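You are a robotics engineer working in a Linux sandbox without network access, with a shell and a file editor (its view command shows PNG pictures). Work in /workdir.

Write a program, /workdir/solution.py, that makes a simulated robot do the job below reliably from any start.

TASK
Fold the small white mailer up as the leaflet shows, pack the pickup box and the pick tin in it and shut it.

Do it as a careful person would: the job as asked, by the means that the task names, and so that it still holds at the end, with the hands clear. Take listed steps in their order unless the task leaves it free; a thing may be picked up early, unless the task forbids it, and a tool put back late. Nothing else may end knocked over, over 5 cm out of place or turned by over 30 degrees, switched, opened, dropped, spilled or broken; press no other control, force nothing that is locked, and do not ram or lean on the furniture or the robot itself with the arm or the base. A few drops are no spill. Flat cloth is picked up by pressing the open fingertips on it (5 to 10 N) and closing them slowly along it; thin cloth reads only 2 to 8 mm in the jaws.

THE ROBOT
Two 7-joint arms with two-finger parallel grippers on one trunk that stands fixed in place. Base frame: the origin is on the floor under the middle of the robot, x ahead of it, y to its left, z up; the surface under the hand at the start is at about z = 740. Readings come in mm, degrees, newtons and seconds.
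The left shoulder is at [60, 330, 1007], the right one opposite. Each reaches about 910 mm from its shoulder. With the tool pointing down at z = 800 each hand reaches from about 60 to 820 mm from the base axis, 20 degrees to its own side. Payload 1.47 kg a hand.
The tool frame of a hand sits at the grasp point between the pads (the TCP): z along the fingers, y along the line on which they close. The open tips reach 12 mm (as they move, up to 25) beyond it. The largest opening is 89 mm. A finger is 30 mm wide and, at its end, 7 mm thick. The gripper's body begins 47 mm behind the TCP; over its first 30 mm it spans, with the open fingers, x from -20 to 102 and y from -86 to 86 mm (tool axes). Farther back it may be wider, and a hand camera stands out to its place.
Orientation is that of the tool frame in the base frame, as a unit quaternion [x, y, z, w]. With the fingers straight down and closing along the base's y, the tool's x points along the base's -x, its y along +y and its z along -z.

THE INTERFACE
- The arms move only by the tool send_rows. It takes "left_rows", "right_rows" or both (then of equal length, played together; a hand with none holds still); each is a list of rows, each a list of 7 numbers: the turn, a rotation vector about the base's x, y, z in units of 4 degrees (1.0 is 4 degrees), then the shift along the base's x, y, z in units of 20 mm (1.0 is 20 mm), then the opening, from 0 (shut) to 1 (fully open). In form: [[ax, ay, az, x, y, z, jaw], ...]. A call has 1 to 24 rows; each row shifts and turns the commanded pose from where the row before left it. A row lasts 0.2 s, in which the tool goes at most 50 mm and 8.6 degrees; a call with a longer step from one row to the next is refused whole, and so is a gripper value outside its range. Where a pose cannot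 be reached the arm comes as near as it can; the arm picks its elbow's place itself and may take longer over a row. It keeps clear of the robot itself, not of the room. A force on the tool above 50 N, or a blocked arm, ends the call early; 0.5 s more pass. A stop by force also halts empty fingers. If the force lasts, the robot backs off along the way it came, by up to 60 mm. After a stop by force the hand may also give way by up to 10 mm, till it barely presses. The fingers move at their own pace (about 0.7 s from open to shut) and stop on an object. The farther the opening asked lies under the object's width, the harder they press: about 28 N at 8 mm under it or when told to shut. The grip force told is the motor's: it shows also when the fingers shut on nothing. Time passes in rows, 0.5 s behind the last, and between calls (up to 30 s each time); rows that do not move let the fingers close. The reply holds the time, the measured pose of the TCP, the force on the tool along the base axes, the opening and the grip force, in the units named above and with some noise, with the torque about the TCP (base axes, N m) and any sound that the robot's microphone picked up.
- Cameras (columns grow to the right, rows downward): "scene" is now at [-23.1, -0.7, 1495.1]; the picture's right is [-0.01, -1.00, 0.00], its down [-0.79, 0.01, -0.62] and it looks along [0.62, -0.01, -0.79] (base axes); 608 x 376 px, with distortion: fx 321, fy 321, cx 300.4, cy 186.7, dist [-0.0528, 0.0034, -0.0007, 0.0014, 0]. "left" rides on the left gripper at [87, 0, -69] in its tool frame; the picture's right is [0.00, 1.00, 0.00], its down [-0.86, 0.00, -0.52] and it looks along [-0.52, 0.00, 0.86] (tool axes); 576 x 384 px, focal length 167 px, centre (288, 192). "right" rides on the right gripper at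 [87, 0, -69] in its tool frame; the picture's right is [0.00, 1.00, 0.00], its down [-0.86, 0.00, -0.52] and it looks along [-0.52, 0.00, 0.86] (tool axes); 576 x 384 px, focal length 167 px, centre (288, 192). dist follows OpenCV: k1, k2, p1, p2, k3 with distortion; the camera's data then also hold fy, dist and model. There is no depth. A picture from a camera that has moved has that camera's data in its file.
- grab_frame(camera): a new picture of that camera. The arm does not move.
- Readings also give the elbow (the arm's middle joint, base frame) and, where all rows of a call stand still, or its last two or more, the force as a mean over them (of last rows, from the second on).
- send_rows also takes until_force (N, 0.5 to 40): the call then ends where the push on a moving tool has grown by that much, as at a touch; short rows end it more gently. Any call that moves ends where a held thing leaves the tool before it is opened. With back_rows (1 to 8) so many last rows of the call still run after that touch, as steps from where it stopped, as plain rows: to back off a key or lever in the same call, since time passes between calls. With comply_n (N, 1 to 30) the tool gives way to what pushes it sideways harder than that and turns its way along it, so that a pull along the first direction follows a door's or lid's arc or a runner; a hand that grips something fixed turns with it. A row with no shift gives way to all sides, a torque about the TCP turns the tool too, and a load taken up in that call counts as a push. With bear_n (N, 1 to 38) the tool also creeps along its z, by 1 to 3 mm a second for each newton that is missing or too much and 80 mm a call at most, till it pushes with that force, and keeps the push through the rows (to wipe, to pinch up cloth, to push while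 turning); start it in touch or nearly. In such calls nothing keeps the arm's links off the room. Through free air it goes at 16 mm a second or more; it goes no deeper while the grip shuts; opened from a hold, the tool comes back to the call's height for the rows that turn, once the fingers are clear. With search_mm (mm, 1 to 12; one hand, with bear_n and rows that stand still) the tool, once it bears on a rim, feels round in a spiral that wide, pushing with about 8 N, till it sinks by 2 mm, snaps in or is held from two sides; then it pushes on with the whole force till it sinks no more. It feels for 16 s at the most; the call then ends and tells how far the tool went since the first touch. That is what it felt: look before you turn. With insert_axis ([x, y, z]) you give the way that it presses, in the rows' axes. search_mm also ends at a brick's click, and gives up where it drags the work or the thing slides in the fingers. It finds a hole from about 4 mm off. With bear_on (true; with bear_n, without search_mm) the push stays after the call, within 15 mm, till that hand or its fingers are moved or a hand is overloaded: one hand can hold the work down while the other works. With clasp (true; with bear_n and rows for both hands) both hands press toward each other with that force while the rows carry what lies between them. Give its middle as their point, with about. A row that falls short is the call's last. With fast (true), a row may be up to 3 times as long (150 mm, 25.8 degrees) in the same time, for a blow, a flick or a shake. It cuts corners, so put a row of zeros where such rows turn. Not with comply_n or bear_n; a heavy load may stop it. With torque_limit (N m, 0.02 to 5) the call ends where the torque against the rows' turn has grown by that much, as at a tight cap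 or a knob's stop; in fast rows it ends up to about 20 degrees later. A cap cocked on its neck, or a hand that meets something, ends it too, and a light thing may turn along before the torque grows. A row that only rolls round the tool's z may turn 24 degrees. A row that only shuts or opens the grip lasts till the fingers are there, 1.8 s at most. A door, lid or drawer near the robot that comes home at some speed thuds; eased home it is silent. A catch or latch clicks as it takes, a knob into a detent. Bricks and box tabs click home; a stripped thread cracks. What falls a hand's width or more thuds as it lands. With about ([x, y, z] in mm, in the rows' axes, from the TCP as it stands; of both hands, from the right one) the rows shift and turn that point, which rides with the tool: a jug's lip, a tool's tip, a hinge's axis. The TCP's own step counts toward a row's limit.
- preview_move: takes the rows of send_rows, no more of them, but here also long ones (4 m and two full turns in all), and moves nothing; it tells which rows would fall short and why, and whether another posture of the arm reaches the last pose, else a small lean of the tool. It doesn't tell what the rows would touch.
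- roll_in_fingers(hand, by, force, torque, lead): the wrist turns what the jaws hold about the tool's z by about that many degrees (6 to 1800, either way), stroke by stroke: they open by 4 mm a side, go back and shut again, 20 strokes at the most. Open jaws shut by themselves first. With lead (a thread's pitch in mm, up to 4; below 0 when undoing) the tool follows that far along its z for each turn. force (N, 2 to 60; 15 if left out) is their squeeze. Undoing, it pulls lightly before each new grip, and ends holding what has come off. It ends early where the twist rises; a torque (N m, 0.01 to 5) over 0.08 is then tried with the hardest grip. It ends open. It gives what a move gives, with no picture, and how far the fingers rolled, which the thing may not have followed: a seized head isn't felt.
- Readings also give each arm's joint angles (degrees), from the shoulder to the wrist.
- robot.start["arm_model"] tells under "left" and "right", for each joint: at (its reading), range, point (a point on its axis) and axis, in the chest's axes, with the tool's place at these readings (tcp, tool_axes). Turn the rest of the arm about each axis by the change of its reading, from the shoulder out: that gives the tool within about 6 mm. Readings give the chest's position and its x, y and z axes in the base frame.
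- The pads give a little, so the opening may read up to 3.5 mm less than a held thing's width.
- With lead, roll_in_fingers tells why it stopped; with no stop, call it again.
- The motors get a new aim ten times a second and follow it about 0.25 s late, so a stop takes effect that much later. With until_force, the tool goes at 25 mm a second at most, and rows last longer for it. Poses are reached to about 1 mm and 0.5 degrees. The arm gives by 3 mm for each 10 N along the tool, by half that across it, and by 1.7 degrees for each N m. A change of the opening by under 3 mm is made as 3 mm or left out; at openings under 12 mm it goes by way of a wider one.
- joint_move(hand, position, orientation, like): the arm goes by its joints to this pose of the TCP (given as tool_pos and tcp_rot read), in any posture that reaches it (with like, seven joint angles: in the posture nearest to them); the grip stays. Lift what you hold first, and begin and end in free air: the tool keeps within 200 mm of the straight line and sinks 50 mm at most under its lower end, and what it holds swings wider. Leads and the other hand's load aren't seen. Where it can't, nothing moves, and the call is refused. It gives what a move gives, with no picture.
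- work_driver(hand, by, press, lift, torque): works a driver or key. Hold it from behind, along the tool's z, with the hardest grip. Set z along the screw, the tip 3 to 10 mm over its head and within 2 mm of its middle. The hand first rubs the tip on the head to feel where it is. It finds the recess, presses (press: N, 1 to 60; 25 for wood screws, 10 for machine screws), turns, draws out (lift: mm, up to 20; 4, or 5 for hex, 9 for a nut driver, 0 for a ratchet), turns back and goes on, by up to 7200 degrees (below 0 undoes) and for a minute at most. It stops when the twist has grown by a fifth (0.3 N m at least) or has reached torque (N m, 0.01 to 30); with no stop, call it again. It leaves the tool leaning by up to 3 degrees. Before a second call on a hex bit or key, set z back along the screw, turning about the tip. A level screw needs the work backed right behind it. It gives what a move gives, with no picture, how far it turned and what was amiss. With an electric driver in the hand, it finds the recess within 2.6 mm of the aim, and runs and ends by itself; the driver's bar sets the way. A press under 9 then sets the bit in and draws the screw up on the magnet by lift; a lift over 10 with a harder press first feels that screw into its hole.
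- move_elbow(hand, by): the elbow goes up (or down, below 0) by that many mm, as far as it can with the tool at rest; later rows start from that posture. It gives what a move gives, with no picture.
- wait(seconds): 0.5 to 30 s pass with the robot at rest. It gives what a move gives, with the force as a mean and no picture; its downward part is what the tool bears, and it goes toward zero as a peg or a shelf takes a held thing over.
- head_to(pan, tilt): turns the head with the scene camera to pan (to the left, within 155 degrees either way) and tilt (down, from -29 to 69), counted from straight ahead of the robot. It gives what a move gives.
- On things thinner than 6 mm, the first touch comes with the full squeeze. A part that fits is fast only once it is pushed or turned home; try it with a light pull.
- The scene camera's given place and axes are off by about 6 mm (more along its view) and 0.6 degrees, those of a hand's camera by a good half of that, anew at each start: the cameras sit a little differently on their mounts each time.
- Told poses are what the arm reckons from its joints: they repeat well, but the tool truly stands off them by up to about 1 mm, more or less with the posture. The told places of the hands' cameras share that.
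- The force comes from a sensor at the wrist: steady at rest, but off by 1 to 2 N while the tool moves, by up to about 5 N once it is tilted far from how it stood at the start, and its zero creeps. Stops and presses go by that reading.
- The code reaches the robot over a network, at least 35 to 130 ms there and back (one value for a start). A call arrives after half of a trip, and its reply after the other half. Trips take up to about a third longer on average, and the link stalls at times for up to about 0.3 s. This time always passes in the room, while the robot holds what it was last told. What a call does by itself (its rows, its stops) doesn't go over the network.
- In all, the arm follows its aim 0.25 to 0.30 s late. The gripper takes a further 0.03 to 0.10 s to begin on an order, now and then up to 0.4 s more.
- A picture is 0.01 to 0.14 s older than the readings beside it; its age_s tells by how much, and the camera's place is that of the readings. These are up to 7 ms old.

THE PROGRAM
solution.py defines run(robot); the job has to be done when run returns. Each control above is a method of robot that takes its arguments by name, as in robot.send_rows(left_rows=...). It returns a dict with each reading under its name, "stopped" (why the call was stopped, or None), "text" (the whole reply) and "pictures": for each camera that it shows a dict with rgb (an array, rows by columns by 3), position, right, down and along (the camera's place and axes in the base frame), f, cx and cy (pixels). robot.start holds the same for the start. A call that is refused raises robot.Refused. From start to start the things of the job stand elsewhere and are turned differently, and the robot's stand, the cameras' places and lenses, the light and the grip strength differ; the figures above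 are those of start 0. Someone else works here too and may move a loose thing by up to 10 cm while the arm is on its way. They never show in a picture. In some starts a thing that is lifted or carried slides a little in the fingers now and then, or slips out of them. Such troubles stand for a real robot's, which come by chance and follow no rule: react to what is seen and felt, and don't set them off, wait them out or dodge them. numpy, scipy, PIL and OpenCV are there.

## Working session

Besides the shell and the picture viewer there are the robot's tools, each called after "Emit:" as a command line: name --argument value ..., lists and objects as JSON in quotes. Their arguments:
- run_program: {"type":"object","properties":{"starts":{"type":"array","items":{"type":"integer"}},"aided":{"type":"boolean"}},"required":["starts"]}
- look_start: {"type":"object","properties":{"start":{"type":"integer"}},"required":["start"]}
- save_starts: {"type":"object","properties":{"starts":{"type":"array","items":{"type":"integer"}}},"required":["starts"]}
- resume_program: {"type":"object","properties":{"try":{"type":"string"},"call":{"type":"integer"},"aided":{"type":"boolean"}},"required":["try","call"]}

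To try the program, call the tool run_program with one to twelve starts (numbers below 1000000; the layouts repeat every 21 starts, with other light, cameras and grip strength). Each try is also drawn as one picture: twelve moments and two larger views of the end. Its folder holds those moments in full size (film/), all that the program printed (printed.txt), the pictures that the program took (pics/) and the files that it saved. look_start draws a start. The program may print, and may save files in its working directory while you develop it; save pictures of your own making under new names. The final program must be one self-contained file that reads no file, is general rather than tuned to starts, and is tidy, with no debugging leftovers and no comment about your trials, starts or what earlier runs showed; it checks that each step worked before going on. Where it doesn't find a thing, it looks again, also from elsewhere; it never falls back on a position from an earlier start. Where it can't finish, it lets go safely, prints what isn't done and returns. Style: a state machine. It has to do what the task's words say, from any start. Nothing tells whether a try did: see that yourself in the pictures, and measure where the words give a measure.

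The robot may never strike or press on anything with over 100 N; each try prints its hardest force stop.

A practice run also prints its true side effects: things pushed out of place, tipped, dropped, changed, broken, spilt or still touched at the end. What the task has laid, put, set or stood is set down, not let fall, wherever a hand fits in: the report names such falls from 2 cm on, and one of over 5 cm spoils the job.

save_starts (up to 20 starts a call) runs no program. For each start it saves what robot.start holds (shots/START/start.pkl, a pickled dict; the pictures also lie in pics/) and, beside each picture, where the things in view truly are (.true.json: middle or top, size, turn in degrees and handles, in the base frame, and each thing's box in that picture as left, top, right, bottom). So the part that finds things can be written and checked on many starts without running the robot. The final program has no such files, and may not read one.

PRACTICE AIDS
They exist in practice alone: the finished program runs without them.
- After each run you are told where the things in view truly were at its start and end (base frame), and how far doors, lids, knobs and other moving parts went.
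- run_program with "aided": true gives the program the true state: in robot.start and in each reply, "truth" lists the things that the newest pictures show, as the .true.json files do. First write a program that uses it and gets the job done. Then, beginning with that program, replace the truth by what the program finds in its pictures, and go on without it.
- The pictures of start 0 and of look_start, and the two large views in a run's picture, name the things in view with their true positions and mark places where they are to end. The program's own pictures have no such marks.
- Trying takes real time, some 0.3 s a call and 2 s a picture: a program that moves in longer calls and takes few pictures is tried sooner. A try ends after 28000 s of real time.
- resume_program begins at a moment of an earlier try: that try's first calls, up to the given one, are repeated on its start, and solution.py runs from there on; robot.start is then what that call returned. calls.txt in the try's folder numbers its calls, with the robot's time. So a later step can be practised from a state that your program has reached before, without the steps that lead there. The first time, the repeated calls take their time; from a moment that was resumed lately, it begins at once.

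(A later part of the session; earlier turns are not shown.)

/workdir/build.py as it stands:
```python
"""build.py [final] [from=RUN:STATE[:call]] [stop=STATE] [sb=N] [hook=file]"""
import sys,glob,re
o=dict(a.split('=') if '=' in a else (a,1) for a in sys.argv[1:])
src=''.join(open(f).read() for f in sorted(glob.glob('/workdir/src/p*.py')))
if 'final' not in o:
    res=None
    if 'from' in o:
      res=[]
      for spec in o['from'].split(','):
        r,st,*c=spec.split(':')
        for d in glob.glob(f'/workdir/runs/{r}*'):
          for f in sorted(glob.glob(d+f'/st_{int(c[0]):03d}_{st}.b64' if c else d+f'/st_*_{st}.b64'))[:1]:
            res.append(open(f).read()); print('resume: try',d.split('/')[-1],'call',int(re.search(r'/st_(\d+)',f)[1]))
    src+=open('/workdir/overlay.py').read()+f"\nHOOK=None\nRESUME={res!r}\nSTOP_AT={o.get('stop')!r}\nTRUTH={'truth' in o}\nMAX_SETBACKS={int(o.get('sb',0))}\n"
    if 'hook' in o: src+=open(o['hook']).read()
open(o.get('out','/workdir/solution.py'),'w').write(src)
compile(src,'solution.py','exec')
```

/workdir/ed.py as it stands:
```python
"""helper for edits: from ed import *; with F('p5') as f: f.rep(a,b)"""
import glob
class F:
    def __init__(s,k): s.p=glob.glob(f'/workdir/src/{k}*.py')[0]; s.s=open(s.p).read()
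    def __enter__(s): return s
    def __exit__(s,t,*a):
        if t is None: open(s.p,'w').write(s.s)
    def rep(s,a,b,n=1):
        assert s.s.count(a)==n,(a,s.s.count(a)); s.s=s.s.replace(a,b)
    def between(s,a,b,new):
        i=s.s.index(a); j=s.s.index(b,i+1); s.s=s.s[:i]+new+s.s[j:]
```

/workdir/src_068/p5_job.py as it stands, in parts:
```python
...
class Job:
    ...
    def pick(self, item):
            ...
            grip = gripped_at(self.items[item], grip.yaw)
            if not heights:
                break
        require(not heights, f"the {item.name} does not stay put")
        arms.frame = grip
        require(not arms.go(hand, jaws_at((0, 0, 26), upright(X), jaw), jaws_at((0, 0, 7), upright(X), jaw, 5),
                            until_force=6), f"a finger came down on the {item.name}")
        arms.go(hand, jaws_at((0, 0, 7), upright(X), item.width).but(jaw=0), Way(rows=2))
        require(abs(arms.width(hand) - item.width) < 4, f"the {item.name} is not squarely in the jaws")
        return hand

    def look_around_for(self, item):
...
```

```bash
cd /workdir; echo; ls runs/068_start32 | head -20; grep -rhos "hardest at [0-9]* N" runs/*/*.txt | sort | uniq -c
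```

```text
calls.txt
film
film.png
frames.pkl
log.txt
pics
printed.txt
rec.pkl
solution.py
st_000_SURVEY.b64
st_010_TURN_BLANK.b64
st_028_TURN_BLANK.b64
st_043_LIFT_LID.b64
st_068_BACK_WALL.b64
st_075_LIFT_FRONT.b64
st_088_FRONT_WALL.b64
st_106_SQUARE_UP.b64
st_112_RIGHT_EARS.b64
st_135_LEFT_EARS.b64
st_158_LEFT_WALL.b64
      6 hardest at 54 N
```

```bash
cd /workdir && python3 lg.py 068_start24 10 45 -v | cut -c1-220; python3 lg.py 068_start19 20 45 -v | cut -c1-220
```

```text
##### 068_start24
10 survey:1075 right #
   fit ['scene', 'left', 'right', 'left', 'right'] 51 605,-25,6 share 0.98
===== TURN_BLANK after call 10
11 locate:957 left #
12 locate:957 right #
   fit ['left', 'right'] 51 605,-25,6 share 0.99
   locate: err 0.6,-0.2,0.0 before 0.6,-0.2,0.0
13 turn_blank:1179>park:1001  |L -0,270,250 F-0,0,0.0 #
14 turn_blank:1179>park:1003  |L 0,270,249 F0,0.0,-0 #
15 turn_blank:1179>park:1001  |R -1,-270,250 F-0,-0,0 #
16 turn_blank:1179>park:1003  |R -0,-270,250 F0.0,-0,-0 #
17 turn_blank:1188  |L -82,149,69 F-0,0,-0 |R 81,-150,70 F-0,-0,-0 #
18 locate:957 left #
19 locate:957 right #
   fit ['left', 'right'] 51 605,-25,6 share 0.94
   locate: err 0.7,-0.5,0.1 before 0.6,-0.2,0.0
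20 turn_blank:1190  |L -74,142,0 F-1,1,3 |R 74,-143,-0 F-0,0.0,-0 #
21 turn_blank:1192  |L 49,190,0 F-1,3,6 |R -220,31,-0 F-0,-0,0 # M@558,-8,742,-48,0
22 turn_blank:1194  |L -81,150,150 F-0,-0,-0 |R 80,-150,149 F0,0.0,0 #
23 locate:957 left #
24 locate:957 right #
   fit ['left', 'right'] 51 513,72,-77 share 0.04
25 locate:960 scene #
   fit ['left', 'right', 'scene'] 51 641,194,-36 share 0.05
   fit ['left', 'right', 'scene'] 51 558,-8,-48 share 0.80
   fit ['left', 'right', 'scene'] 51 558,-8,-48 share 0.80
   locate: err 0.0,0.3,0.2 before -95.1,18.4,-32.0
!!!!! SETBACK the mailer did not follow the fingers
26 let_go:1024  |L -83,188,239 F-0,-0,-0 w70.0 #
27 let_go:1024  |R -107,-152,238 F0,-0,-0 w70.0 #
28 let_go:1024>park:1001  |L 0,270,250 F0,0,-0 w70.0 #
29 let_go:1024>park:1003 joint_move |l -0,270,250 F-0,0,-0 w70.0 #
30 let_go:1024>park:1001  |R 0,-270,249 F0,0,0 w70.0 #
31 let_go:1024>park:1003 joint_move |r 1,-270,250 F-0,-0,-0 w70.0 #
===== TURN_BLANK after call 31
32 locate:957 left #
33 locate:957 right #
   fit ['left', 'right'] 51 558,-9,-48 share 0.94
   locate: err 0.4,-0.5,0.3 before 0.0,0.3,0.2
34 turn_blank:1179>park:1001  |L 0,270,250 F0,0,-0 w70.0 #
35 turn_blank:1179>park:1003 joint_move |l 0,270,250 F-0,0,-0 w70.0 #
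36 turn_blank:1179>park:1001  |R 1,-270,250 F-0,-0,-0 w70.0 #
37 turn_blank:1179>park:1003 joint_move |r 0,-270,250 F-0,-0,-0 w70.0 #
38 turn_blank:1188  |L -81,150,70 F0,0.0,-0 |R 81,-150,71 F0,-0,-0 #
39 locate:957 left #
40 locate:957 right #
   fit ['left', 'right'] 51 558,-8,-48 share 0.95
   locate: err 0.2,0.0,0.3 before 0.4,-0.5,0.3
41 turn_blank:1190  |L -74,143,0 F-0,-0,2 |R 75,-143,0.0 F0.0,-1,0 #
42 turn_blank:1192  |L -80,174,0 F1,2,1 |R -111,-139,-2 F0,-3,0 # M@507,75,742,-80,0 ro=-1
43 turn_blank:1194  |L -81,150,150 F0,-0,0.0 |R 81,-150,150 F0.0,-0,0 # M@507,74,742,-80,0 rbe=1
44 locate:957 left #
45 locate:957 right #
   fit ['left', 'right'] 51 508,74,-80 share 0.89
   locate: err -0.4,0.9,0.1 before -0.8,1.2,0.0
===== LIFT_LID after call 45 ro=-1
46 72.2 hold_for_back_wall:1208>park:1001  |L 0.6,270.6,250.0 F0.1,0.5,-0.5 w0.0 #
##### 068_start19
20 make_room:1098>pick:1123 left #
21 make_room:1098>pick:1133  |L -0,0,1 F0,-0,0 w67.9 #
22 make_room:1098>pick:1135  |L -0,-0,6 F-0,-0,0 w41.9 # box@611,199,751,-76,0
23 turn_blank:1173>make_room:1100  |L -1,-0,20 F0,-0,-1 w41.9 # box@611,199,766,-76,0
24 turn_blank:1173>make_room:1102  |L 0,-0,20 F0,-0,0.0 # box@611,222,749,-77,0 >> stopped in row 4 (left hand): the held thing left the tool
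!!!!! SETBACK the thing slipped out of the fingers
25 let_go:1024  |R 612,-246,250 F-0,-0,0 w70.1 #
26 let_go:1024  |L 0,-0,110 F-0,-0,0 w12.1 # box@610,222,749,-75,0
27 let_go:1024>park:1001  |R -0,-270,250 F0,0,0 w70.1 #
28 let_go:1024>park:1003 joint_move |r -0,-270,250 F0,-0,0 w70.1 #
29 let_go:1024>park:1001  |L -0,270,249 F-0,-0,0 w12.1 #
30 let_go:1024>park:1003 joint_move |l -0,270,251 F-0,-0,-0 w12.1 #
===== TURN_BLANK after call 30
31 locate:957 left #
32 locate:957 right #
   fit ['left', 'right'] 51 569,-111,8 share 0.97
   locate: err -0.3,0.1,-0.3 before -0.2,-0.4,-0.3
33 park_both:1009>park:1001  |R 0,-270,250 F-0,-0,0 w70.1 #
34 park_both:1009>park:1003 joint_move |r -0,-270,251 F0,-0,0 w70.1 #
35 park_both:1009>park:1001  |L -0,270,250 F-0,-0,-0 w12.1 #
36 park_both:1009>park:1003 joint_move |l -0,270,250 F-1,0,0 w12.1 #
37 make_room:1098>pick:1122  |L 0,0,104 F-0,-0,-0 w67.9 #
38 make_room:1098>pick:1123 left #
39 make_room:1098>pick:1122  |L 0,-0,32 F0,-0,0 w67.9 #
40 make_room:1098>pick:1123 left #
41 make_room:1098>pick:1133  |L -0,0,1 F0,0,0 w67.9 #
42 make_room:1098>pick:1135  |L -0,0,6 F0,-0,0 w41.9 # box@610,222,750,-76,0
43 turn_blank:1173>make_room:1100  |L -0,0,20 F0,-1,-1 w41.9 # box@611,222,764,-76,0
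44 turn_blank:1173>make_room:1102  |L 0,-0,20 F0,-0,-1 w41.9 # box@609,272,765,-76,0
45 set_down:1165>lower:1155  |L 0,0,5 F-0,-0,0 w41.9 # box@610,272,749,-76,0 >> stopped in row 4 (left hand): touchne, as far along as the tool got
46 73.3 set_down:1166>release:1160  |L 0.3,-0.1,42.6 F0.1,-0.4,0.2 w49.9 #
```

```bash
cd /workdir && cat > e4.py <<'EOF'
from ed import *
with F('p5') as f:
    f.rep('''f"the {item.name} is not squarely in the jaws")
        return hand''','''f"the {item.name} is not squarely in the jaws")
        self.items[item] = None
        return hand''')
EOF
python3 e4.py && python3 build.py sb=3 && timeout 500 python3 mock.py 0 | grep -v "crease.*arms close\|jump\|^The mailer\|shut_lid.*close\|near end [0-6]$" | tail -5; cat overlay.py | head -120
```

```text
SHUT_LID t 463 [480.  10.   0.]
PRESS_LID t 494 [480.  10.   0.]
   joint_move left press_lid:1642>park_both:1009 [  -0.  -20.    7.  129.    3.   71. -155.]
   joint_move right press_lid:1642>park_both:1009 [  1. -20.   9. 129.   3.  71.  98.]
start 0 edge 392 turned [500.  30. -80.] square [500. -20.   0.] t 516 calls 226 pics 51


# ================================================================ DEVELOPMENT OVERLAY
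import base64, pickle, sys, traceback, zlib
np.set_printoptions(precision=1, suppress=True, linewidth=250)
SHORT = {'front wall': 'F', 'back wall': 'B', 'lid': 'L', 'tuck flap': 'T'}
for _s in ('left', 'right'):
    for _n, _k in (('front ear', 'fe'), ('back ear', 'be'), ('lid wing', 'w'), ('outer wall', 'o'), ('wall top', 't'), ('inner wall', 'i')):
        SHORT[f'{_s} {_n}'] = _s[0] + _k


def f3(v):
    return ','.join('%.1f' % x for x in v)


class Proxy:
    def __init__(self, robot, start, n):
        self.r, self.start, self.n, self.Refused = robot, start, n, robot.Refused
        self.T, self.A, self.job, self.fresh, self.t = {}, {}, None, set(), 0
        self.note(start)

    def log(self, *a):
        with open('log.txt', 'a') as f:
            print(*a, file=f)

    def note(self, r):
        out = []
        self.t = r.get('time_s', self.t)
        if r.get('truth'):
            self.fresh = set()
        for t in r.get('truth') or []:
            name = t['name'].replace('small white mailer ', '')
            self.fresh.add(name)
            if 'now' in t:
                k = SHORT.get(name, name)
                if abs(self.A.get(k, 0) - t['now']) > 0.7:
                    out.append('%s=%.0f' % (k, t['now']))
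                    self.A[k] = t['now']
            elif name in ('small white mailer', 'pickup box', 'pick tin'):
                v = vec(*t['centre'], wrap(t['yaw'] + 90 * (name[0] == 's')), t.get('tilt', 0))
                if name not in self.T or np.abs(v - self.T[name]).max() > 0.5:
                    out.append('%s@%s' % ({'s': 'M'}.get(name[0], name[-3:]), ','.join('%.0f' % x for x in v)))
                self.T[name] = v
        return ' '.join(out)

    def true_place(self, name='small white mailer'):
        v = self.T.get(name)
        return None if v is None else Place(v[0], v[1], v[3])

    def __getattr__(self, name):
        def call(**kw):
            where = [f'{f.name}:{f.lineno}' for f in traceback.extract_stack()[:-1] if f.name in Job.__dict__ and f.name not in ('run', 'step', 'view')]
            try:
                r = getattr(self.r, name)(**kw)
            except self.Refused as e:
                self.log('REFUSED', name, where, e)
                self.n += 1
                raise
            self.n += 1
            tr = self.note(r)
            o = [self.n, '%.1f' % self.t, '>'.join(where[-2:]), kw.get('camera') or {'send_rows': ''}.get(name, name)]
            if name != 'grab_frame' and self.job:
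                fr = self.job.arms.frame
                for h in ('left', 'right'):
                    if f'{h}_rows' in kw or kw.get('hand') == h or np.linalg.norm(r[h + '_contact_force']) > 4:
                        R = Rotation.from_quat(r[h + '_tcp_rot']).as_matrix()
                        o.append('|%s %s F%s w%.1f' % (h[0].upper() if f'{h}_rows' in kw else h[0], f3(fr.to_local(r[h + '_tool_pos'] + TIP * R[:, 2])),
                                                       f3(np.array(r[h + '_contact_force']) @ fr.axes), r[h + '_width']))
                extra = [l for l in r['text'].split('\n') if not l.startswith(('time_s', 'left_', 'right_', 'chest', 'stops so far', 'head pan', 'left joints', 'right joints'))]
                if extra:
                    tr += ' >> ' + ' | '.join(extra).replace('; the commanded pose is now the measured one', '')[:170]
            self.log(*o, '#', tr)
            with open('rec.pkl', 'ab') as f:
                pickle.dump((self.n, name, kw, {k: v for k, v in r.items() if k != 'pictures'}), f)
            if name == 'grab_frame' and self.job:
                with open('frames.pkl', 'ab') as f:
                    j = self.job
                    pickle.dump(dict(n=self.n, camera=kw['camera'], pic=r['pictures'][kw['camera']], mounts=dict(j.mounts), edge=j.edge,
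                                     mailer=j.mailer and tuple(j.mailer), folds=dict(j.folds), loose=set(j.loose), T=dict(self.T), A=dict(self.A),
                                     fresh=set(self.fresh), where=where), f)
            return r
        return call


def plain(v):
    if isinstance(v, Place): return ('@P', tuple(map(float, v)))
    if isinstance(v, Item): return ('@I', v.name)
    if isinstance(v, State): return ('@S', v.name)
    if isinstance(v, (Layout, Chart)): return ('@O', type(v).__name__, plain({k: x for k, x in v.__dict__.items() if k not in ('x', 'y', 'points', 'free')}))
    if isinstance(v, Counter): return ('@C', [(plain(k), x) for k, x in v.items()])
    if isinstance(v, dict): return ('@D', [(plain(k), plain(x)) for k, x in v.items()])
    if isinstance(v, np.ndarray): return ('@A', v.tolist(), str(v.dtype))
    if isinstance(v, (list, tuple, set)): return ('@' + type(v).__name__, [plain(x) for x in v])
    if isinstance(v, np.generic): return v.item()
    return v


def rich(v):
    if not isinstance(v, tuple): return v
    k = v[0]
    if k == '@P': return Place(*v[1])
    if k == '@I': return BOX if v[1] == BOX.name else TIN
    if k == '@S': return State[v[1]]
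    if k == '@C': return Counter({rich(a): b for a, b in v[1]})
    if k == '@D': return {rich(a): rich(b) for a, b in v[1]}
    if k == '@A': return np.array(v[1], v[2])
    if k == '@O':
        o = object.__new__(globals()[v[1]])
        o.__dict__.update(rich(v[2]))
        if v[1] == 'Layout':
            o.chart = Chart((o.edge + 15, o.edge + 520), (-680, 680), 4)
            o.free = cv2.distanceTransform(1 - o.taken, cv2.DIST_L2, 5) * o.chart.cell
        return o
    return {'@list': list, '@tuple': tuple, '@set': set}[k](rich(x) for x in v[1])


class DevJob(Job):
    def step(self):
        P = self.robot
        d = dict(n=P.n, A=P.A, T=P.T, start={k: v for k, v in P.start.items() if k not in ('pictures', 'truth')},
```

Emit:
run_program --starts '[47,51,52,54,55,57,58,60,62,66,69,77]' --aided true

```text
start 47: the program ran to its end; ended at 948 s after 479 calls; force stops 0; side effects: none; picture: runs/069_start47/film.png
truly, at the start (base frame, mm): small white mailer middle [603.0, -8.0, 741.0], turned -69.0 degrees; pickup box middle [653.0, 334.0, 749.0], turned -101.0 degrees; small white mailer inside top [606.0, -6.0, 743.0], turned -69.0 degrees; pick tin middle [602.0, -258.0, 748.0], turned -9.0 degrees; small white mailer right front ear middle [564.0, -139.0, 741.0], turned to -0.0 degrees (shut 90.0, open 0.0); small white mailer front wall middle [525.0, -37.0, 741.0], turned to 0.0 degrees (shut 90.0, open 0.0); small white mailer right outer wall middle [645.0, -118.0, 741.0], turned to -0.0 degrees (shut 90.0, open 0.0); small white mailer right wall top middle [656.0, -149.0, 741.0], turned to 0.0 degrees (shut 90.0, open 0.0); small white mailer right inner wall middle [668.0, -179.0, 741.0], turned to 0.0 degrees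 (shut 90.0, open 0.0); small white mailer left front ear middle [487.0, 64.0, 741.0], turned to -0.0 degrees (shut 90.0, open 0.0); small white mailer right back ear middle [718.0, -80.0, 741.0], turned to 0.0 degrees (shut 90.0, open 0.0); small white mailer back wall middle [681.0, 22.0, 741.0], turned to -0.0 degrees (shut 90.0, open 0.0); small white mailer left outer wall middle [561.0, 102.0, 741.0], turned to -0.0 degrees (shut 90.0, open 0.0); lamp jewel middle [498.0, -130.0, 585.0], turned -90.0 degrees; small white mailer left wall top middle [549.0, 133.0, 741.0], turned to 0.0 degrees (shut 90.0, open 0.0); fuse cap middle [498.0, -50.0, 587.0], turned -90.0 degrees
truly, at the end (base frame, mm): small white mailer right wall top middle [490.0, -76.0, 801.0], turned to 83.9 degrees (shut 90.0, open 0.0); small white mailer left wall top middle [492.0, 95.0, 801.0], turned to 88.9 degrees (shut 90.0, open 0.0); small white mailer right outer wall middle [490.0, -79.0, 771.0], turned to 89.6 degrees (shut 90.0, open 0.0); small white mailer left outer wall middle [492.0, 98.0, 771.0], turned to 89.5 degrees (shut 90.0, open 0.0); small white mailer right inner wall middle [490.0, -72.0, 772.0], turned to 95.4 degrees (shut 90.0, open 0.0); small white mailer left inner wall middle [492.0, 91.0, 772.0], turned to 90.4 degrees (shut 90.0, open 0.0); small white mailer lid middle [491.0, 10.0, 798.0], turned to 91.4 degrees (shut 90.0, open 0.0); small white mailer front wall middle [436.0, 10.0, 771.0], turned to 89.2 degrees (shut 90.0, open 0.0); small white mailer tuck flap middle [439.0, 10.0, 770.0], turned to 88.2 degrees (shut 90.0, open 0.0); small white mailer back wall middle [544.0, 9.0, 771.0], turned to 91.1 degrees (shut 90.0, open 0.0)
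truly, parts that move: small white mailer right front ear turns from 90 (shut) to 0 (open) degrees: -0 at the start, -41.6 to 152.1 on the way, 89.5 at the end; small white mailer front wall turns from 90 (shut) to 0 (open) degrees: 0 at the start, 0 to 151.3 on the way, 89.2 at the end; small white mailer right outer wall turns from 90 (shut) to 0 (open) degrees: -0 at the start, -1.7 to 90.4 on the way, 89.6 at the end; small white mailer right wall top turns from 90 (shut) to 0 (open) degrees: 0 at the start, 0 to 99.1 on the way, 83.9 at the end; small white mailer right inner wall turns from 90 (shut) to 0 (open) degrees: 0 at the start, 0 to 109.1 on the way, 95.4 at the end; small white mailer left front ear turns from 90 (shut) to 0 (open) degrees: -0 at the start, -41.6 to 151.9 on the way, 89.4 at the end; small white mailer right back ear turns from 90 (shut) to 0 (open) degrees: 0 at the start, -43.9 to 155.5 on the way, 89.5 at the end; small white mailer back wall turns from 90 (shut) to 0 (open) degrees: -0 at the start, -0.1 to 151.9 on the way, 91.1 at the end
call 189 LEFT_WALL: the end walls do not stand upright
call 231 LEFT_WALL: the end walls do not stand upright
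call 296 LEFT_WALL: the end walls do not stand upright
The mailer is folded, packed and shut.
end t 948.1 calls 479 lfe=89 ro=90 rbe=90 T=88 L=91 B=91 F=90 lbe=90 rfe=90 lo=90 li=90 lt=89 rw=92 rt=84 ri=95 lw=90

start 51: the program ran to its end; ended at 590 s after 309 calls; force stops 0; side effects: none; picture: runs/069_start51/film.png
truly, at the start (base frame, mm): small white mailer middle [599.0, -135.0, 741.0], turned -90.0 degrees; pickup box middle [603.0, 231.0, 749.0], turned -111.0 degrees; small white mailer inside top [603.0, -135.0, 743.0], turned -90.0 degrees; pick tin middle [622.0, -406.0, 748.0], turned 3.0 degrees; small white mailer right front ear middle [517.0, -244.0, 741.0], turned to -0.0 degrees (shut 90.0, open 0.0); small white mailer left front ear middle [517.0, -26.0, 741.0], turned to -0.0 degrees (shut 90.0, open 0.0); small white mailer right inner wall middle [599.0, -318.0, 741.0], turned to 0.0 degrees (shut 90.0, open 0.0); small white mailer right wall top middle [599.0, -286.0, 741.0], turned to 0.0 degrees (shut 90.0, open 0.0); small white mailer right outer wall middle [599.0, -253.0, 741.0], turned to -0.0 degrees (shut 90.0, open 0.0); small white mailer left inner wall middle [599.0, 48.0, 741.0], turned to 0.0 degrees (shut 90.0, open 0.0); small white mailer left wall top middle [599.0, 16.0, 741.0], turned to 0.0 degrees (shut 90.0, open 0.0); small white mailer left outer wall middle [599.0, -17.0, 741.0], turned to -0.0 degrees (shut 90.0, open 0.0); small white mailer front wall middle [516.0, -135.0, 741.0], turned to 0.0 degrees (shut 90.0, open 0.0); small white mailer right back ear middle [681.0, -243.0, 741.0], turned to 0.0 degrees (shut 90.0, open 0.0); small white mailer left back ear middle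 [681.0, -26.0, 741.0], turned to 0.0 degrees (shut 90.0, open 0.0)
truly, at the end (base frame, mm): small white mailer left wall top middle [494.0, 98.0, 801.0], turned to 90.3 degrees (shut 90.0, open 0.0); small white mailer right wall top middle [493.0, -72.0, 800.0], turned to 90.7 degrees (shut 90.0, open 0.0); small white mailer left outer wall middle [494.0, 102.0, 771.0], turned to 89.5 degrees (shut 90.0, open 0.0); small white mailer right outer wall middle [493.0, -75.0, 771.0], turned to 89.5 degrees (shut 90.0, open 0.0); small white mailer left inner wall middle [494.0, 95.0, 771.0], turned to 89.0 degrees (shut 90.0, open 0.0); small white mailer right inner wall middle [493.0, -68.0, 771.0], turned to 88.6 degrees (shut 90.0, open 0.0); small white mailer lid middle [493.0, 13.0, 798.0], turned to 91.3 degrees (shut 90.0, open 0.0); small white mailer front wall middle [439.0, 13.0, 771.0], turned to 89.2 degrees (shut 90.0, open 0.0); small white mailer tuck flap middle [442.0, 13.0, 770.0], turned to 88.2 degrees (shut 90.0, open 0.0); small white mailer back wall middle [547.0, 13.0, 771.0], turned to 91.2 degrees (shut 90.0, open 0.0); preamp valve middle [498.0, 175.0, 608.0], turned -81.0 degrees; lamp jewel middle [498.0, -280.0, 585.0], turned -90.0 degrees; fuse cap middle [498.0, -200.0, 587.0], turned -90.0 degrees
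truly, parts that move: small white mailer right front ear turns from 90 (shut) to 0 (open) degrees: -0 at the start, -49.9 to 153.6 on the way, 89.5 at the end; small white mailer left front ear turns from 90 (shut) to 0 (open) degrees: -0 at the start, -49.9 to 154.9 on the way, 89.5 at the end; small white mailer right inner wall turns from 90 (shut) to 0 (open) degrees: 0 at the start, 0 to 109.7 on the way, 88.6 at the end; small white mailer right wall top turns from 90 (shut) to 0 (open) degrees: 0 at the start, 0 to 98.6 on the way, 90.7 at the end; small white mailer right outer wall turns from 90 (shut) to 0 (open) degrees: -0 at the start, -1.7 to 90.4 on the way, 89.5 at the end; small white mailer left inner wall turns from 90 (shut) to 0 (open) degrees: 0 at the start, 0 to 109 on the way, 89 at the end; small white mailer left wall top turns from 90 (shut) to 0 (open) degrees: 0 at the start, 0 to 98.9 on the way, 90.3 at the end; small white mailer left outer wall turns from 90 (shut) to 0 (open) degrees: -0 at the start, -0 to 90.5 on the way, 89.5 at the end
The mailer is folded, packed and shut.
end t 589.6 calls 309 ro=90 rbe=90 T=88 L=91 B=91 F=89 lbe=90 rfe=90 lfe=90 lo=90 li=89 lt=90 rw=88 ri=89 rt=91 lw=90

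start 52: the program ran to its end; ended at 605 s after 313 calls; force stops 0; side effects: none; picture: runs/069_start52/film.png
truly, at the start (base frame, mm): small white mailer middle [592.0, -48.0, 741.0], turned -119.0 degrees; pickup box middle [627.0, 282.0, 749.0], turned -71.0 degrees; small white mailer inside top [596.0, -50.0, 743.0], turned -119.0 degrees; pick tin middle [619.0, -276.0, 748.0], turned 34.0 degrees; small white mailer right inner wall middle [504.0, -209.0, 741.0], turned to 0.0 degrees (shut 90.0, open 0.0); small white mailer right wall top middle [519.0, -180.0, 741.0], turned to 0.0 degrees (shut 90.0, open 0.0); small white mailer right outer wall middle [535.0, -151.0, 741.0], turned to -0.0 degrees (shut 90.0, open 0.0); small white mailer right front ear middle [468.0, -104.0, 741.0], turned to -0.0 degrees (shut 90.0, open 0.0); small white mailer right back ear middle [612.0, -183.0, 741.0], turned to 0.0 degrees (shut 90.0, open 0.0); small white mailer left front ear middle [573.0, 87.0, 741.0], turned to -0.0 degrees (shut 90.0, open 0.0); small white mailer right lid wing middle [690.0, -215.0, 741.0], turned to 0.0 degrees (shut 90.0, open 0.0); small white mailer front wall middle [519.0, -8.0, 741.0], turned to 0.0 degrees (shut 90.0, open 0.0); small white mailer back wall middle [666.0, -89.0, 741.0], turned to -0.0 degrees (shut 90.0, open 0.0); small white mailer left outer wall middle [649.0, 55.0, 741.0], turned to -0.0 degrees (shut 90.0, open 0.0); small white mailer lid middle [737.0, -128.0, 741.0], turned to -0.0 degrees (shut 90.0, open 0.0); small white mailer left wall top middle [665.0, 84.0, 741.0], turned to 0.0 degrees (shut 90.0, open 0.0)
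truly, at the end (base frame, mm): small white mailer left wall top middle [491.0, 100.0, 800.0], turned to 92.8 degrees (shut 90.0, open 0.0); small white mailer right wall top middle [490.0, -71.0, 800.0], turned to 93.5 degrees (shut 90.0, open 0.0); small white mailer left outer wall middle [491.0, 103.0, 771.0], turned to 89.5 degrees (shut 90.0, open 0.0); small white mailer right outer wall middle [490.0, -74.0, 771.0], turned to 89.5 degrees (shut 90.0, open 0.0); small white mailer left inner wall middle [491.0, 96.0, 771.0], turned to 86.5 degrees (shut 90.0, open 0.0); small white mailer right lid wing middle [491.0, -63.0, 777.0], turned to 89.0 degrees (shut 90.0, open 0.0); small white mailer right inner wall middle [490.0, -67.0, 771.0], turned to 85.8 degrees (shut 90.0, open 0.0); small white mailer lid middle [491.0, 14.0, 798.0], turned to 91.3 degrees (shut 90.0, open 0.0); small white mailer front wall middle [436.0, 15.0, 771.0], turned to 89.2 degrees (shut 90.0, open 0.0); small white mailer tuck flap middle [439.0, 15.0, 770.0], turned to 88.3 degrees (shut 90.0, open 0.0); small white mailer back wall middle [544.0, 14.0, 771.0], turned to 91.2 degrees (shut 90.0, open 0.0); preamp valve middle [498.0, 275.0, 608.0], turned -81.0 degrees; preamp valve middle [498.0, 195.0, 608.0], turned -102.0 degrees; lamp jewel middle [498.0, -180.0, 585.0], turned -90.0 degrees
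truly, parts that move: small white mailer right inner wall turns from 90 (shut) to 0 (open) degrees: 0 at the start, 0 to 108.1 on the way, 85.8 at the end; small white mailer right wall top turns from 90 (shut) to 0 (open) degrees: 0 at the start, 0 to 98.9 on the way, 93.5 at the end; small white mailer right outer wall turns from 90 (shut) to 0 (open) degrees: -0 at the start, -1.1 to 90.4 on the way, 89.5 at the end; small white mailer right front ear turns from 90 (shut) to 0 (open) degrees: -0 at the start, -48.1 to 152.4 on the way, 89.5 at the end; small white mailer right back ear turns from 90 (shut) to 0 (open) degrees: 0 at the start, -22.2 to 151.2 on the way, 89.5 at the end; small white mailer left front ear turns from 90 (shut) to 0 (open) degrees: -0 at the start, -48.1 to 152.9 on the way, 89.5 at the end; small white mailer right lid wing turns from 90 (shut) to 0 (open) degrees: 0 at the start, -1.4 to 172 on the way, 89 at the end; small white mailer front wall turns from 90 (shut) to 0 (open) degrees: 0 at the start, 0 to 153.1 on the way, 89.2 at the end
The mailer is folded, packed and shut.
end t 604.6 calls 313 ro=90 rbe=90 T=88 L=91 B=91 F=89 lbe=90 rfe=90 lfe=90 lo=90 rt=94 li=86 lt=93 rw=88 ri=86 lw=91

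start 54: the program ran to its end; ended at 641 s after 327 calls; force stops 1, the hardest at 50 N; side effects: none; picture: runs/069_start54/film.png
truly, at the start (base frame, mm): small white mailer middle [585.0, -64.0, 741.0], turned -113.0 degrees; pickup box middle [581.0, 257.0, 749.0], turned -89.0 degrees; small white mailer inside top [589.0, -65.0, 743.0], turned -113.0 degrees; pick tin middle [560.0, -340.0, 748.0], turned 17.0 degrees; small white mailer right inner wall middle [513.0, -232.0, 741.0], turned to 0.0 degrees (shut 90.0, open 0.0); small white mailer right front ear middle [467.0, -132.0, 741.0], turned to -0.0 degrees (shut 90.0, open 0.0); small white mailer right wall top middle [526.0, -203.0, 741.0], turned to 0.0 degrees (shut 90.0, open 0.0); small white mailer right outer wall middle [539.0, -172.0, 741.0], turned to -0.0 degrees (shut 90.0, open 0.0); small white mailer left front ear middle [552.0, 68.0, 741.0], turned to -0.0 degrees (shut 90.0, open 0.0); small white mailer right back ear middle [618.0, -196.0, 741.0], turned to 0.0 degrees (shut 90.0, open 0.0); small white mailer front wall middle [508.0, -31.0, 741.0], turned to 0.0 degrees (shut 90.0, open 0.0); small white mailer left wall top middle [644.0, 75.0, 741.0], turned to 0.0 degrees (shut 90.0, open 0.0); small white mailer left inner wall middle [657.0, 105.0, 741.0], turned to 0.0 degrees (shut 90.0, open 0.0); small white mailer left outer wall middle [631.0, 45.0, 741.0], turned to -0.0 degrees (shut 90.0, open 0.0); small white mailer back wall middle [662.0, -97.0, 741.0], turned to -0.0 degrees (shut 90.0, open 0.0); small white mailer right lid wing middle [699.0, -220.0, 741.0], turned to 0.0 degrees (shut 90.0, open 0.0)
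truly, at the end (base frame, mm): small white mailer left wall top middle [481.0, 98.0, 800.0], turned to 90.7 degrees (shut 90.0, open 0.0); small white mailer right wall top middle [480.0, -72.0, 800.0], turned to 90.7 degrees (shut 90.0, open 0.0); small white mailer left outer wall middle [481.0, 101.0, 771.0], turned to 89.5 degrees (shut 90.0, open 0.0); small white mailer right outer wall middle [480.0, -76.0, 771.0], turned to 89.5 degrees (shut 90.0, open 0.0); small white mailer left inner wall middle [481.0, 94.0, 771.0], turned to 88.6 degrees (shut 90.0, open 0.0); small white mailer right inner wall middle [480.0, -68.0, 771.0], turned to 88.6 degrees (shut 90.0, open 0.0); small white mailer lid middle [481.0, 13.0, 798.0], turned to 91.4 degrees (shut 90.0, open 0.0); small white mailer front wall middle [426.0, 13.0, 771.0], turned to 89.3 degrees (shut 90.0, open 0.0); small white mailer tuck flap middle [429.0, 13.0, 770.0], turned to 88.2 degrees (shut 90.0, open 0.0); small white mailer back wall middle [534.0, 13.0, 771.0], turned to 91.1 degrees (shut 90.0, open 0.0); mailer leaflet middle [777.0, 377.0, 873.0], turned -96.0 degrees; lamp jewel middle [448.0, -230.0, 585.0], turned -90.0 degrees; fuse cap middle [448.0, -150.0, 587.0], turned -90.0 degrees
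truly, parts that move: small white mailer right inner wall turns from 90 (shut) to 0 (open) degrees: 0 at the start, 0 to 109.2 on the way, 88.6 at the end; small white mailer right front ear turns from 90 (shut) to 0 (open) degrees: -0 at the start, -47.2 to 158.1 on the way, 89.5 at the end; small white mailer right wall top turns from 90 (shut) to 0 (open) degrees: 0 at the start, 0 to 99.3 on the way, 90.7 at the end; small white mailer right outer wall turns from 90 (shut) to 0 (open) degrees: -0 at the start, -0.2 to 90.4 on the way, 89.5 at the end; small white mailer left front ear turns from 90 (shut) to 0 (open) degrees: -0 at the start, -47.2 to 152.1 on the way, 89.5 at the end; small white mailer right back ear turns from 90 (shut) to 0 (open) degrees: 0 at the start, -37 to 153.6 on the way, 89.5 at the end; small white mailer front wall turns from 90 (shut) to 0 (open) degrees: 0 at the start, 0 to 152.8 on the way, 89.3 at the end; small white mailer left wall top turns from 90 (shut) to 0 (open) degrees: 0 at the start, -0.1 to 99 on the way, 90.7 at the end
The mailer is folded, packed and shut.
end t 640.9 calls 327 T=88 L=91 B=91 F=89 lbe=90 rbe=90 rfe=90 lfe=90 ro=90 li=88 lt=91 lo=90 rw=88 ri=88 rt=91 lw=90

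start 55: the program ran to its end; ended at 611 s after 312 calls; force stops 0; side effects: none; picture: runs/069_start55/film.png
truly, at the start (base frame, mm): small white mailer middle [545.0, 5.0, 741.0], turned -95.0 degrees; pickup box middle [581.0, 385.0, 749.0], turned -105.0 degrees; small white mailer inside top [549.0, 4.0, 743.0], turned -95.0 degrees; pick tin middle [580.0, -260.0, 748.0], turned 0.0 degrees; small white mailer right front ear middle [454.0, -97.0, 741.0], turned to -0.0 degrees (shut 90.0, open 0.0); small white mailer right wall top middle [532.0, -146.0, 741.0], turned to 0.0 degrees (shut 90.0, open 0.0); small white mailer right outer wall middle [535.0, -113.0, 741.0], turned to -0.0 degrees (shut 90.0, open 0.0); small white mailer right inner wall middle [529.0, -178.0, 741.0], turned to 0.0 degrees (shut 90.0, open 0.0); small white mailer front wall middle [462.0, 12.0, 741.0], turned to 0.0 degrees (shut 90.0, open 0.0); small white mailer right back ear middle [617.0, -111.0, 741.0], turned to 0.0 degrees (shut 90.0, open 0.0); small white mailer left front ear middle [473.0, 120.0, 741.0], turned to -0.0 degrees (shut 90.0, open 0.0); small white mailer left inner wall middle [561.0, 187.0, 741.0], turned to 0.0 degrees (shut 90.0, open 0.0); small white mailer left wall top middle [558.0, 155.0, 741.0], turned to 0.0 degrees (shut 90.0, open 0.0); small white mailer back wall middle [628.0, -3.0, 741.0], turned to -0.0 degrees (shut 90.0, open 0.0); small white mailer left outer wall middle [555.0, 122.0, 741.0], turned to -0.0 degrees (shut 90.0, open 0.0); small white mailer right lid wing middle [702.0, -108.0, 741.0], turned to 0.0 degrees (shut 90.0, open 0.0)
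truly, at the end (base frame, mm): small white mailer left wall top middle [481.0, 98.0, 800.0], turned to 93.1 degrees (shut 90.0, open 0.0); small white mailer right wall top middle [479.0, -72.0, 801.0], turned to 90.1 degrees (shut 90.0, open 0.0); small white mailer left outer wall middle [481.0, 102.0, 771.0], turned to 89.5 degrees (shut 90.0, open 0.0); small white mailer right outer wall middle [479.0, -76.0, 771.0], turned to 89.5 degrees (shut 90.0, open 0.0); small white mailer left inner wall middle [481.0, 94.0, 771.0], turned to 86.2 degrees (shut 90.0, open 0.0); small white mailer right inner wall middle [479.0, -68.0, 772.0], turned to 89.2 degrees (shut 90.0, open 0.0); small white mailer lid middle [480.0, 13.0, 798.0], turned to 91.3 degrees (shut 90.0, open 0.0); small white mailer front wall middle [425.0, 14.0, 771.0], turned to 89.2 degrees (shut 90.0, open 0.0); small white mailer tuck flap middle [428.0, 14.0, 770.0], turned to 88.2 degrees (shut 90.0, open 0.0); mailer leaflet middle [791.0, 476.0, 873.0], turned -88.0 degrees
truly, parts that move: small white mailer right front ear turns from 90 (shut) to 0 (open) degrees: -0 at the start, -47.4 to 157.4 on the way, 89.5 at the end; small white mailer right wall top turns from 90 (shut) to 0 (open) degrees: 0 at the start, 0 to 99 on the way, 90.1 at the end; small white mailer right outer wall turns from 90 (shut) to 0 (open) degrees: -0 at the start, -0.1 to 90.4 on the way, 89.5 at the end; small white mailer right inner wall turns from 90 (shut) to 0 (open) degrees: 0 at the start, 0 to 110.2 on the way, 89.2 at the end; small white mailer front wall turns from 90 (shut) to 0 (open) degrees: 0 at the start, 0 to 152.9 on the way, 89.2 at the end; small white mailer right back ear turns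 from 90 (shut) to 0 (open) degrees: 0 at the start, -47.6 to 155 on the way, 89.5 at the end; small white mailer left front ear turns from 90 (shut) to 0 (open) degrees: -0 at the start, -47.4 to 151.9 on the way, 89.5 at the end; small white mailer left inner wall turns from 90 (shut) to 0 (open) degrees: 0 at the start, 0 to 109.8 on the way, 86.2 at the end
The mailer is folded, packed and shut.
end t 611.2 calls 312 T=88 L=91 B=91 F=90 lbe=90 rbe=90 rfe=90 lfe=90 ro=90 li=86 lt=94 lo=90 rw=88 ri=89 rt=90 lw=90

start 57: the program ran to its end; ended at 611 s after 316 calls; force stops 0; side effects: none; picture: runs/069_start57/film.png
truly, at the start (base frame, mm): small white mailer middle [492.0, -144.0, 741.0], turned -53.0 degrees; pickup box middle [542.0, 209.0, 749.0], turned -119.0 degrees; small white mailer inside top [495.0, -142.0, 743.0], turned -53.0 degrees; pick tin middle [509.0, -405.0, 748.0], turned 17.0 degrees; small white mailer left back ear middle [491.0, -8.0, 741.0], turned to 0.0 degrees (shut 90.0, open 0.0); small white mailer left inner wall middle [381.0, 1.0, 741.0], turned to 0.0 degrees (shut 90.0, open 0.0); small white mailer left lid wing middle [564.0, 35.0, 741.0], turned to 0.0 degrees (shut 90.0, open 0.0); small white mailer left wall top middle [400.0, -25.0, 741.0], turned to 0.0 degrees (shut 90.0, open 0.0); small white mailer left outer wall middle [420.0, -51.0, 741.0], turned to -0.0 degrees (shut 90.0, open 0.0); small white mailer front wall middle [426.0, -195.0, 741.0], turned to 0.0 degrees (shut 90.0, open 0.0); small white mailer right front ear middle [493.0, -281.0, 741.0], turned to -0.0 degrees (shut 90.0, open 0.0); small white mailer back wall middle [559.0, -94.0, 741.0], turned to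 -0.0 degrees (shut 90.0, open 0.0); small white mailer lid middle [624.0, -44.0, 741.0], turned to -0.0 degrees (shut 90.0, open 0.0); small white mailer left front ear middle [361.0, -108.0, 741.0], turned to -0.0 degrees (shut 90.0, open 0.0); small white mailer tuck flap middle [686.0, 3.0, 741.0], turned to -0.0 degrees (shut 90.0, open 0.0); small white mailer right outer wall middle [564.0, -238.0, 741.0], turned to -0.0 degrees (shut 90.0, open 0.0)
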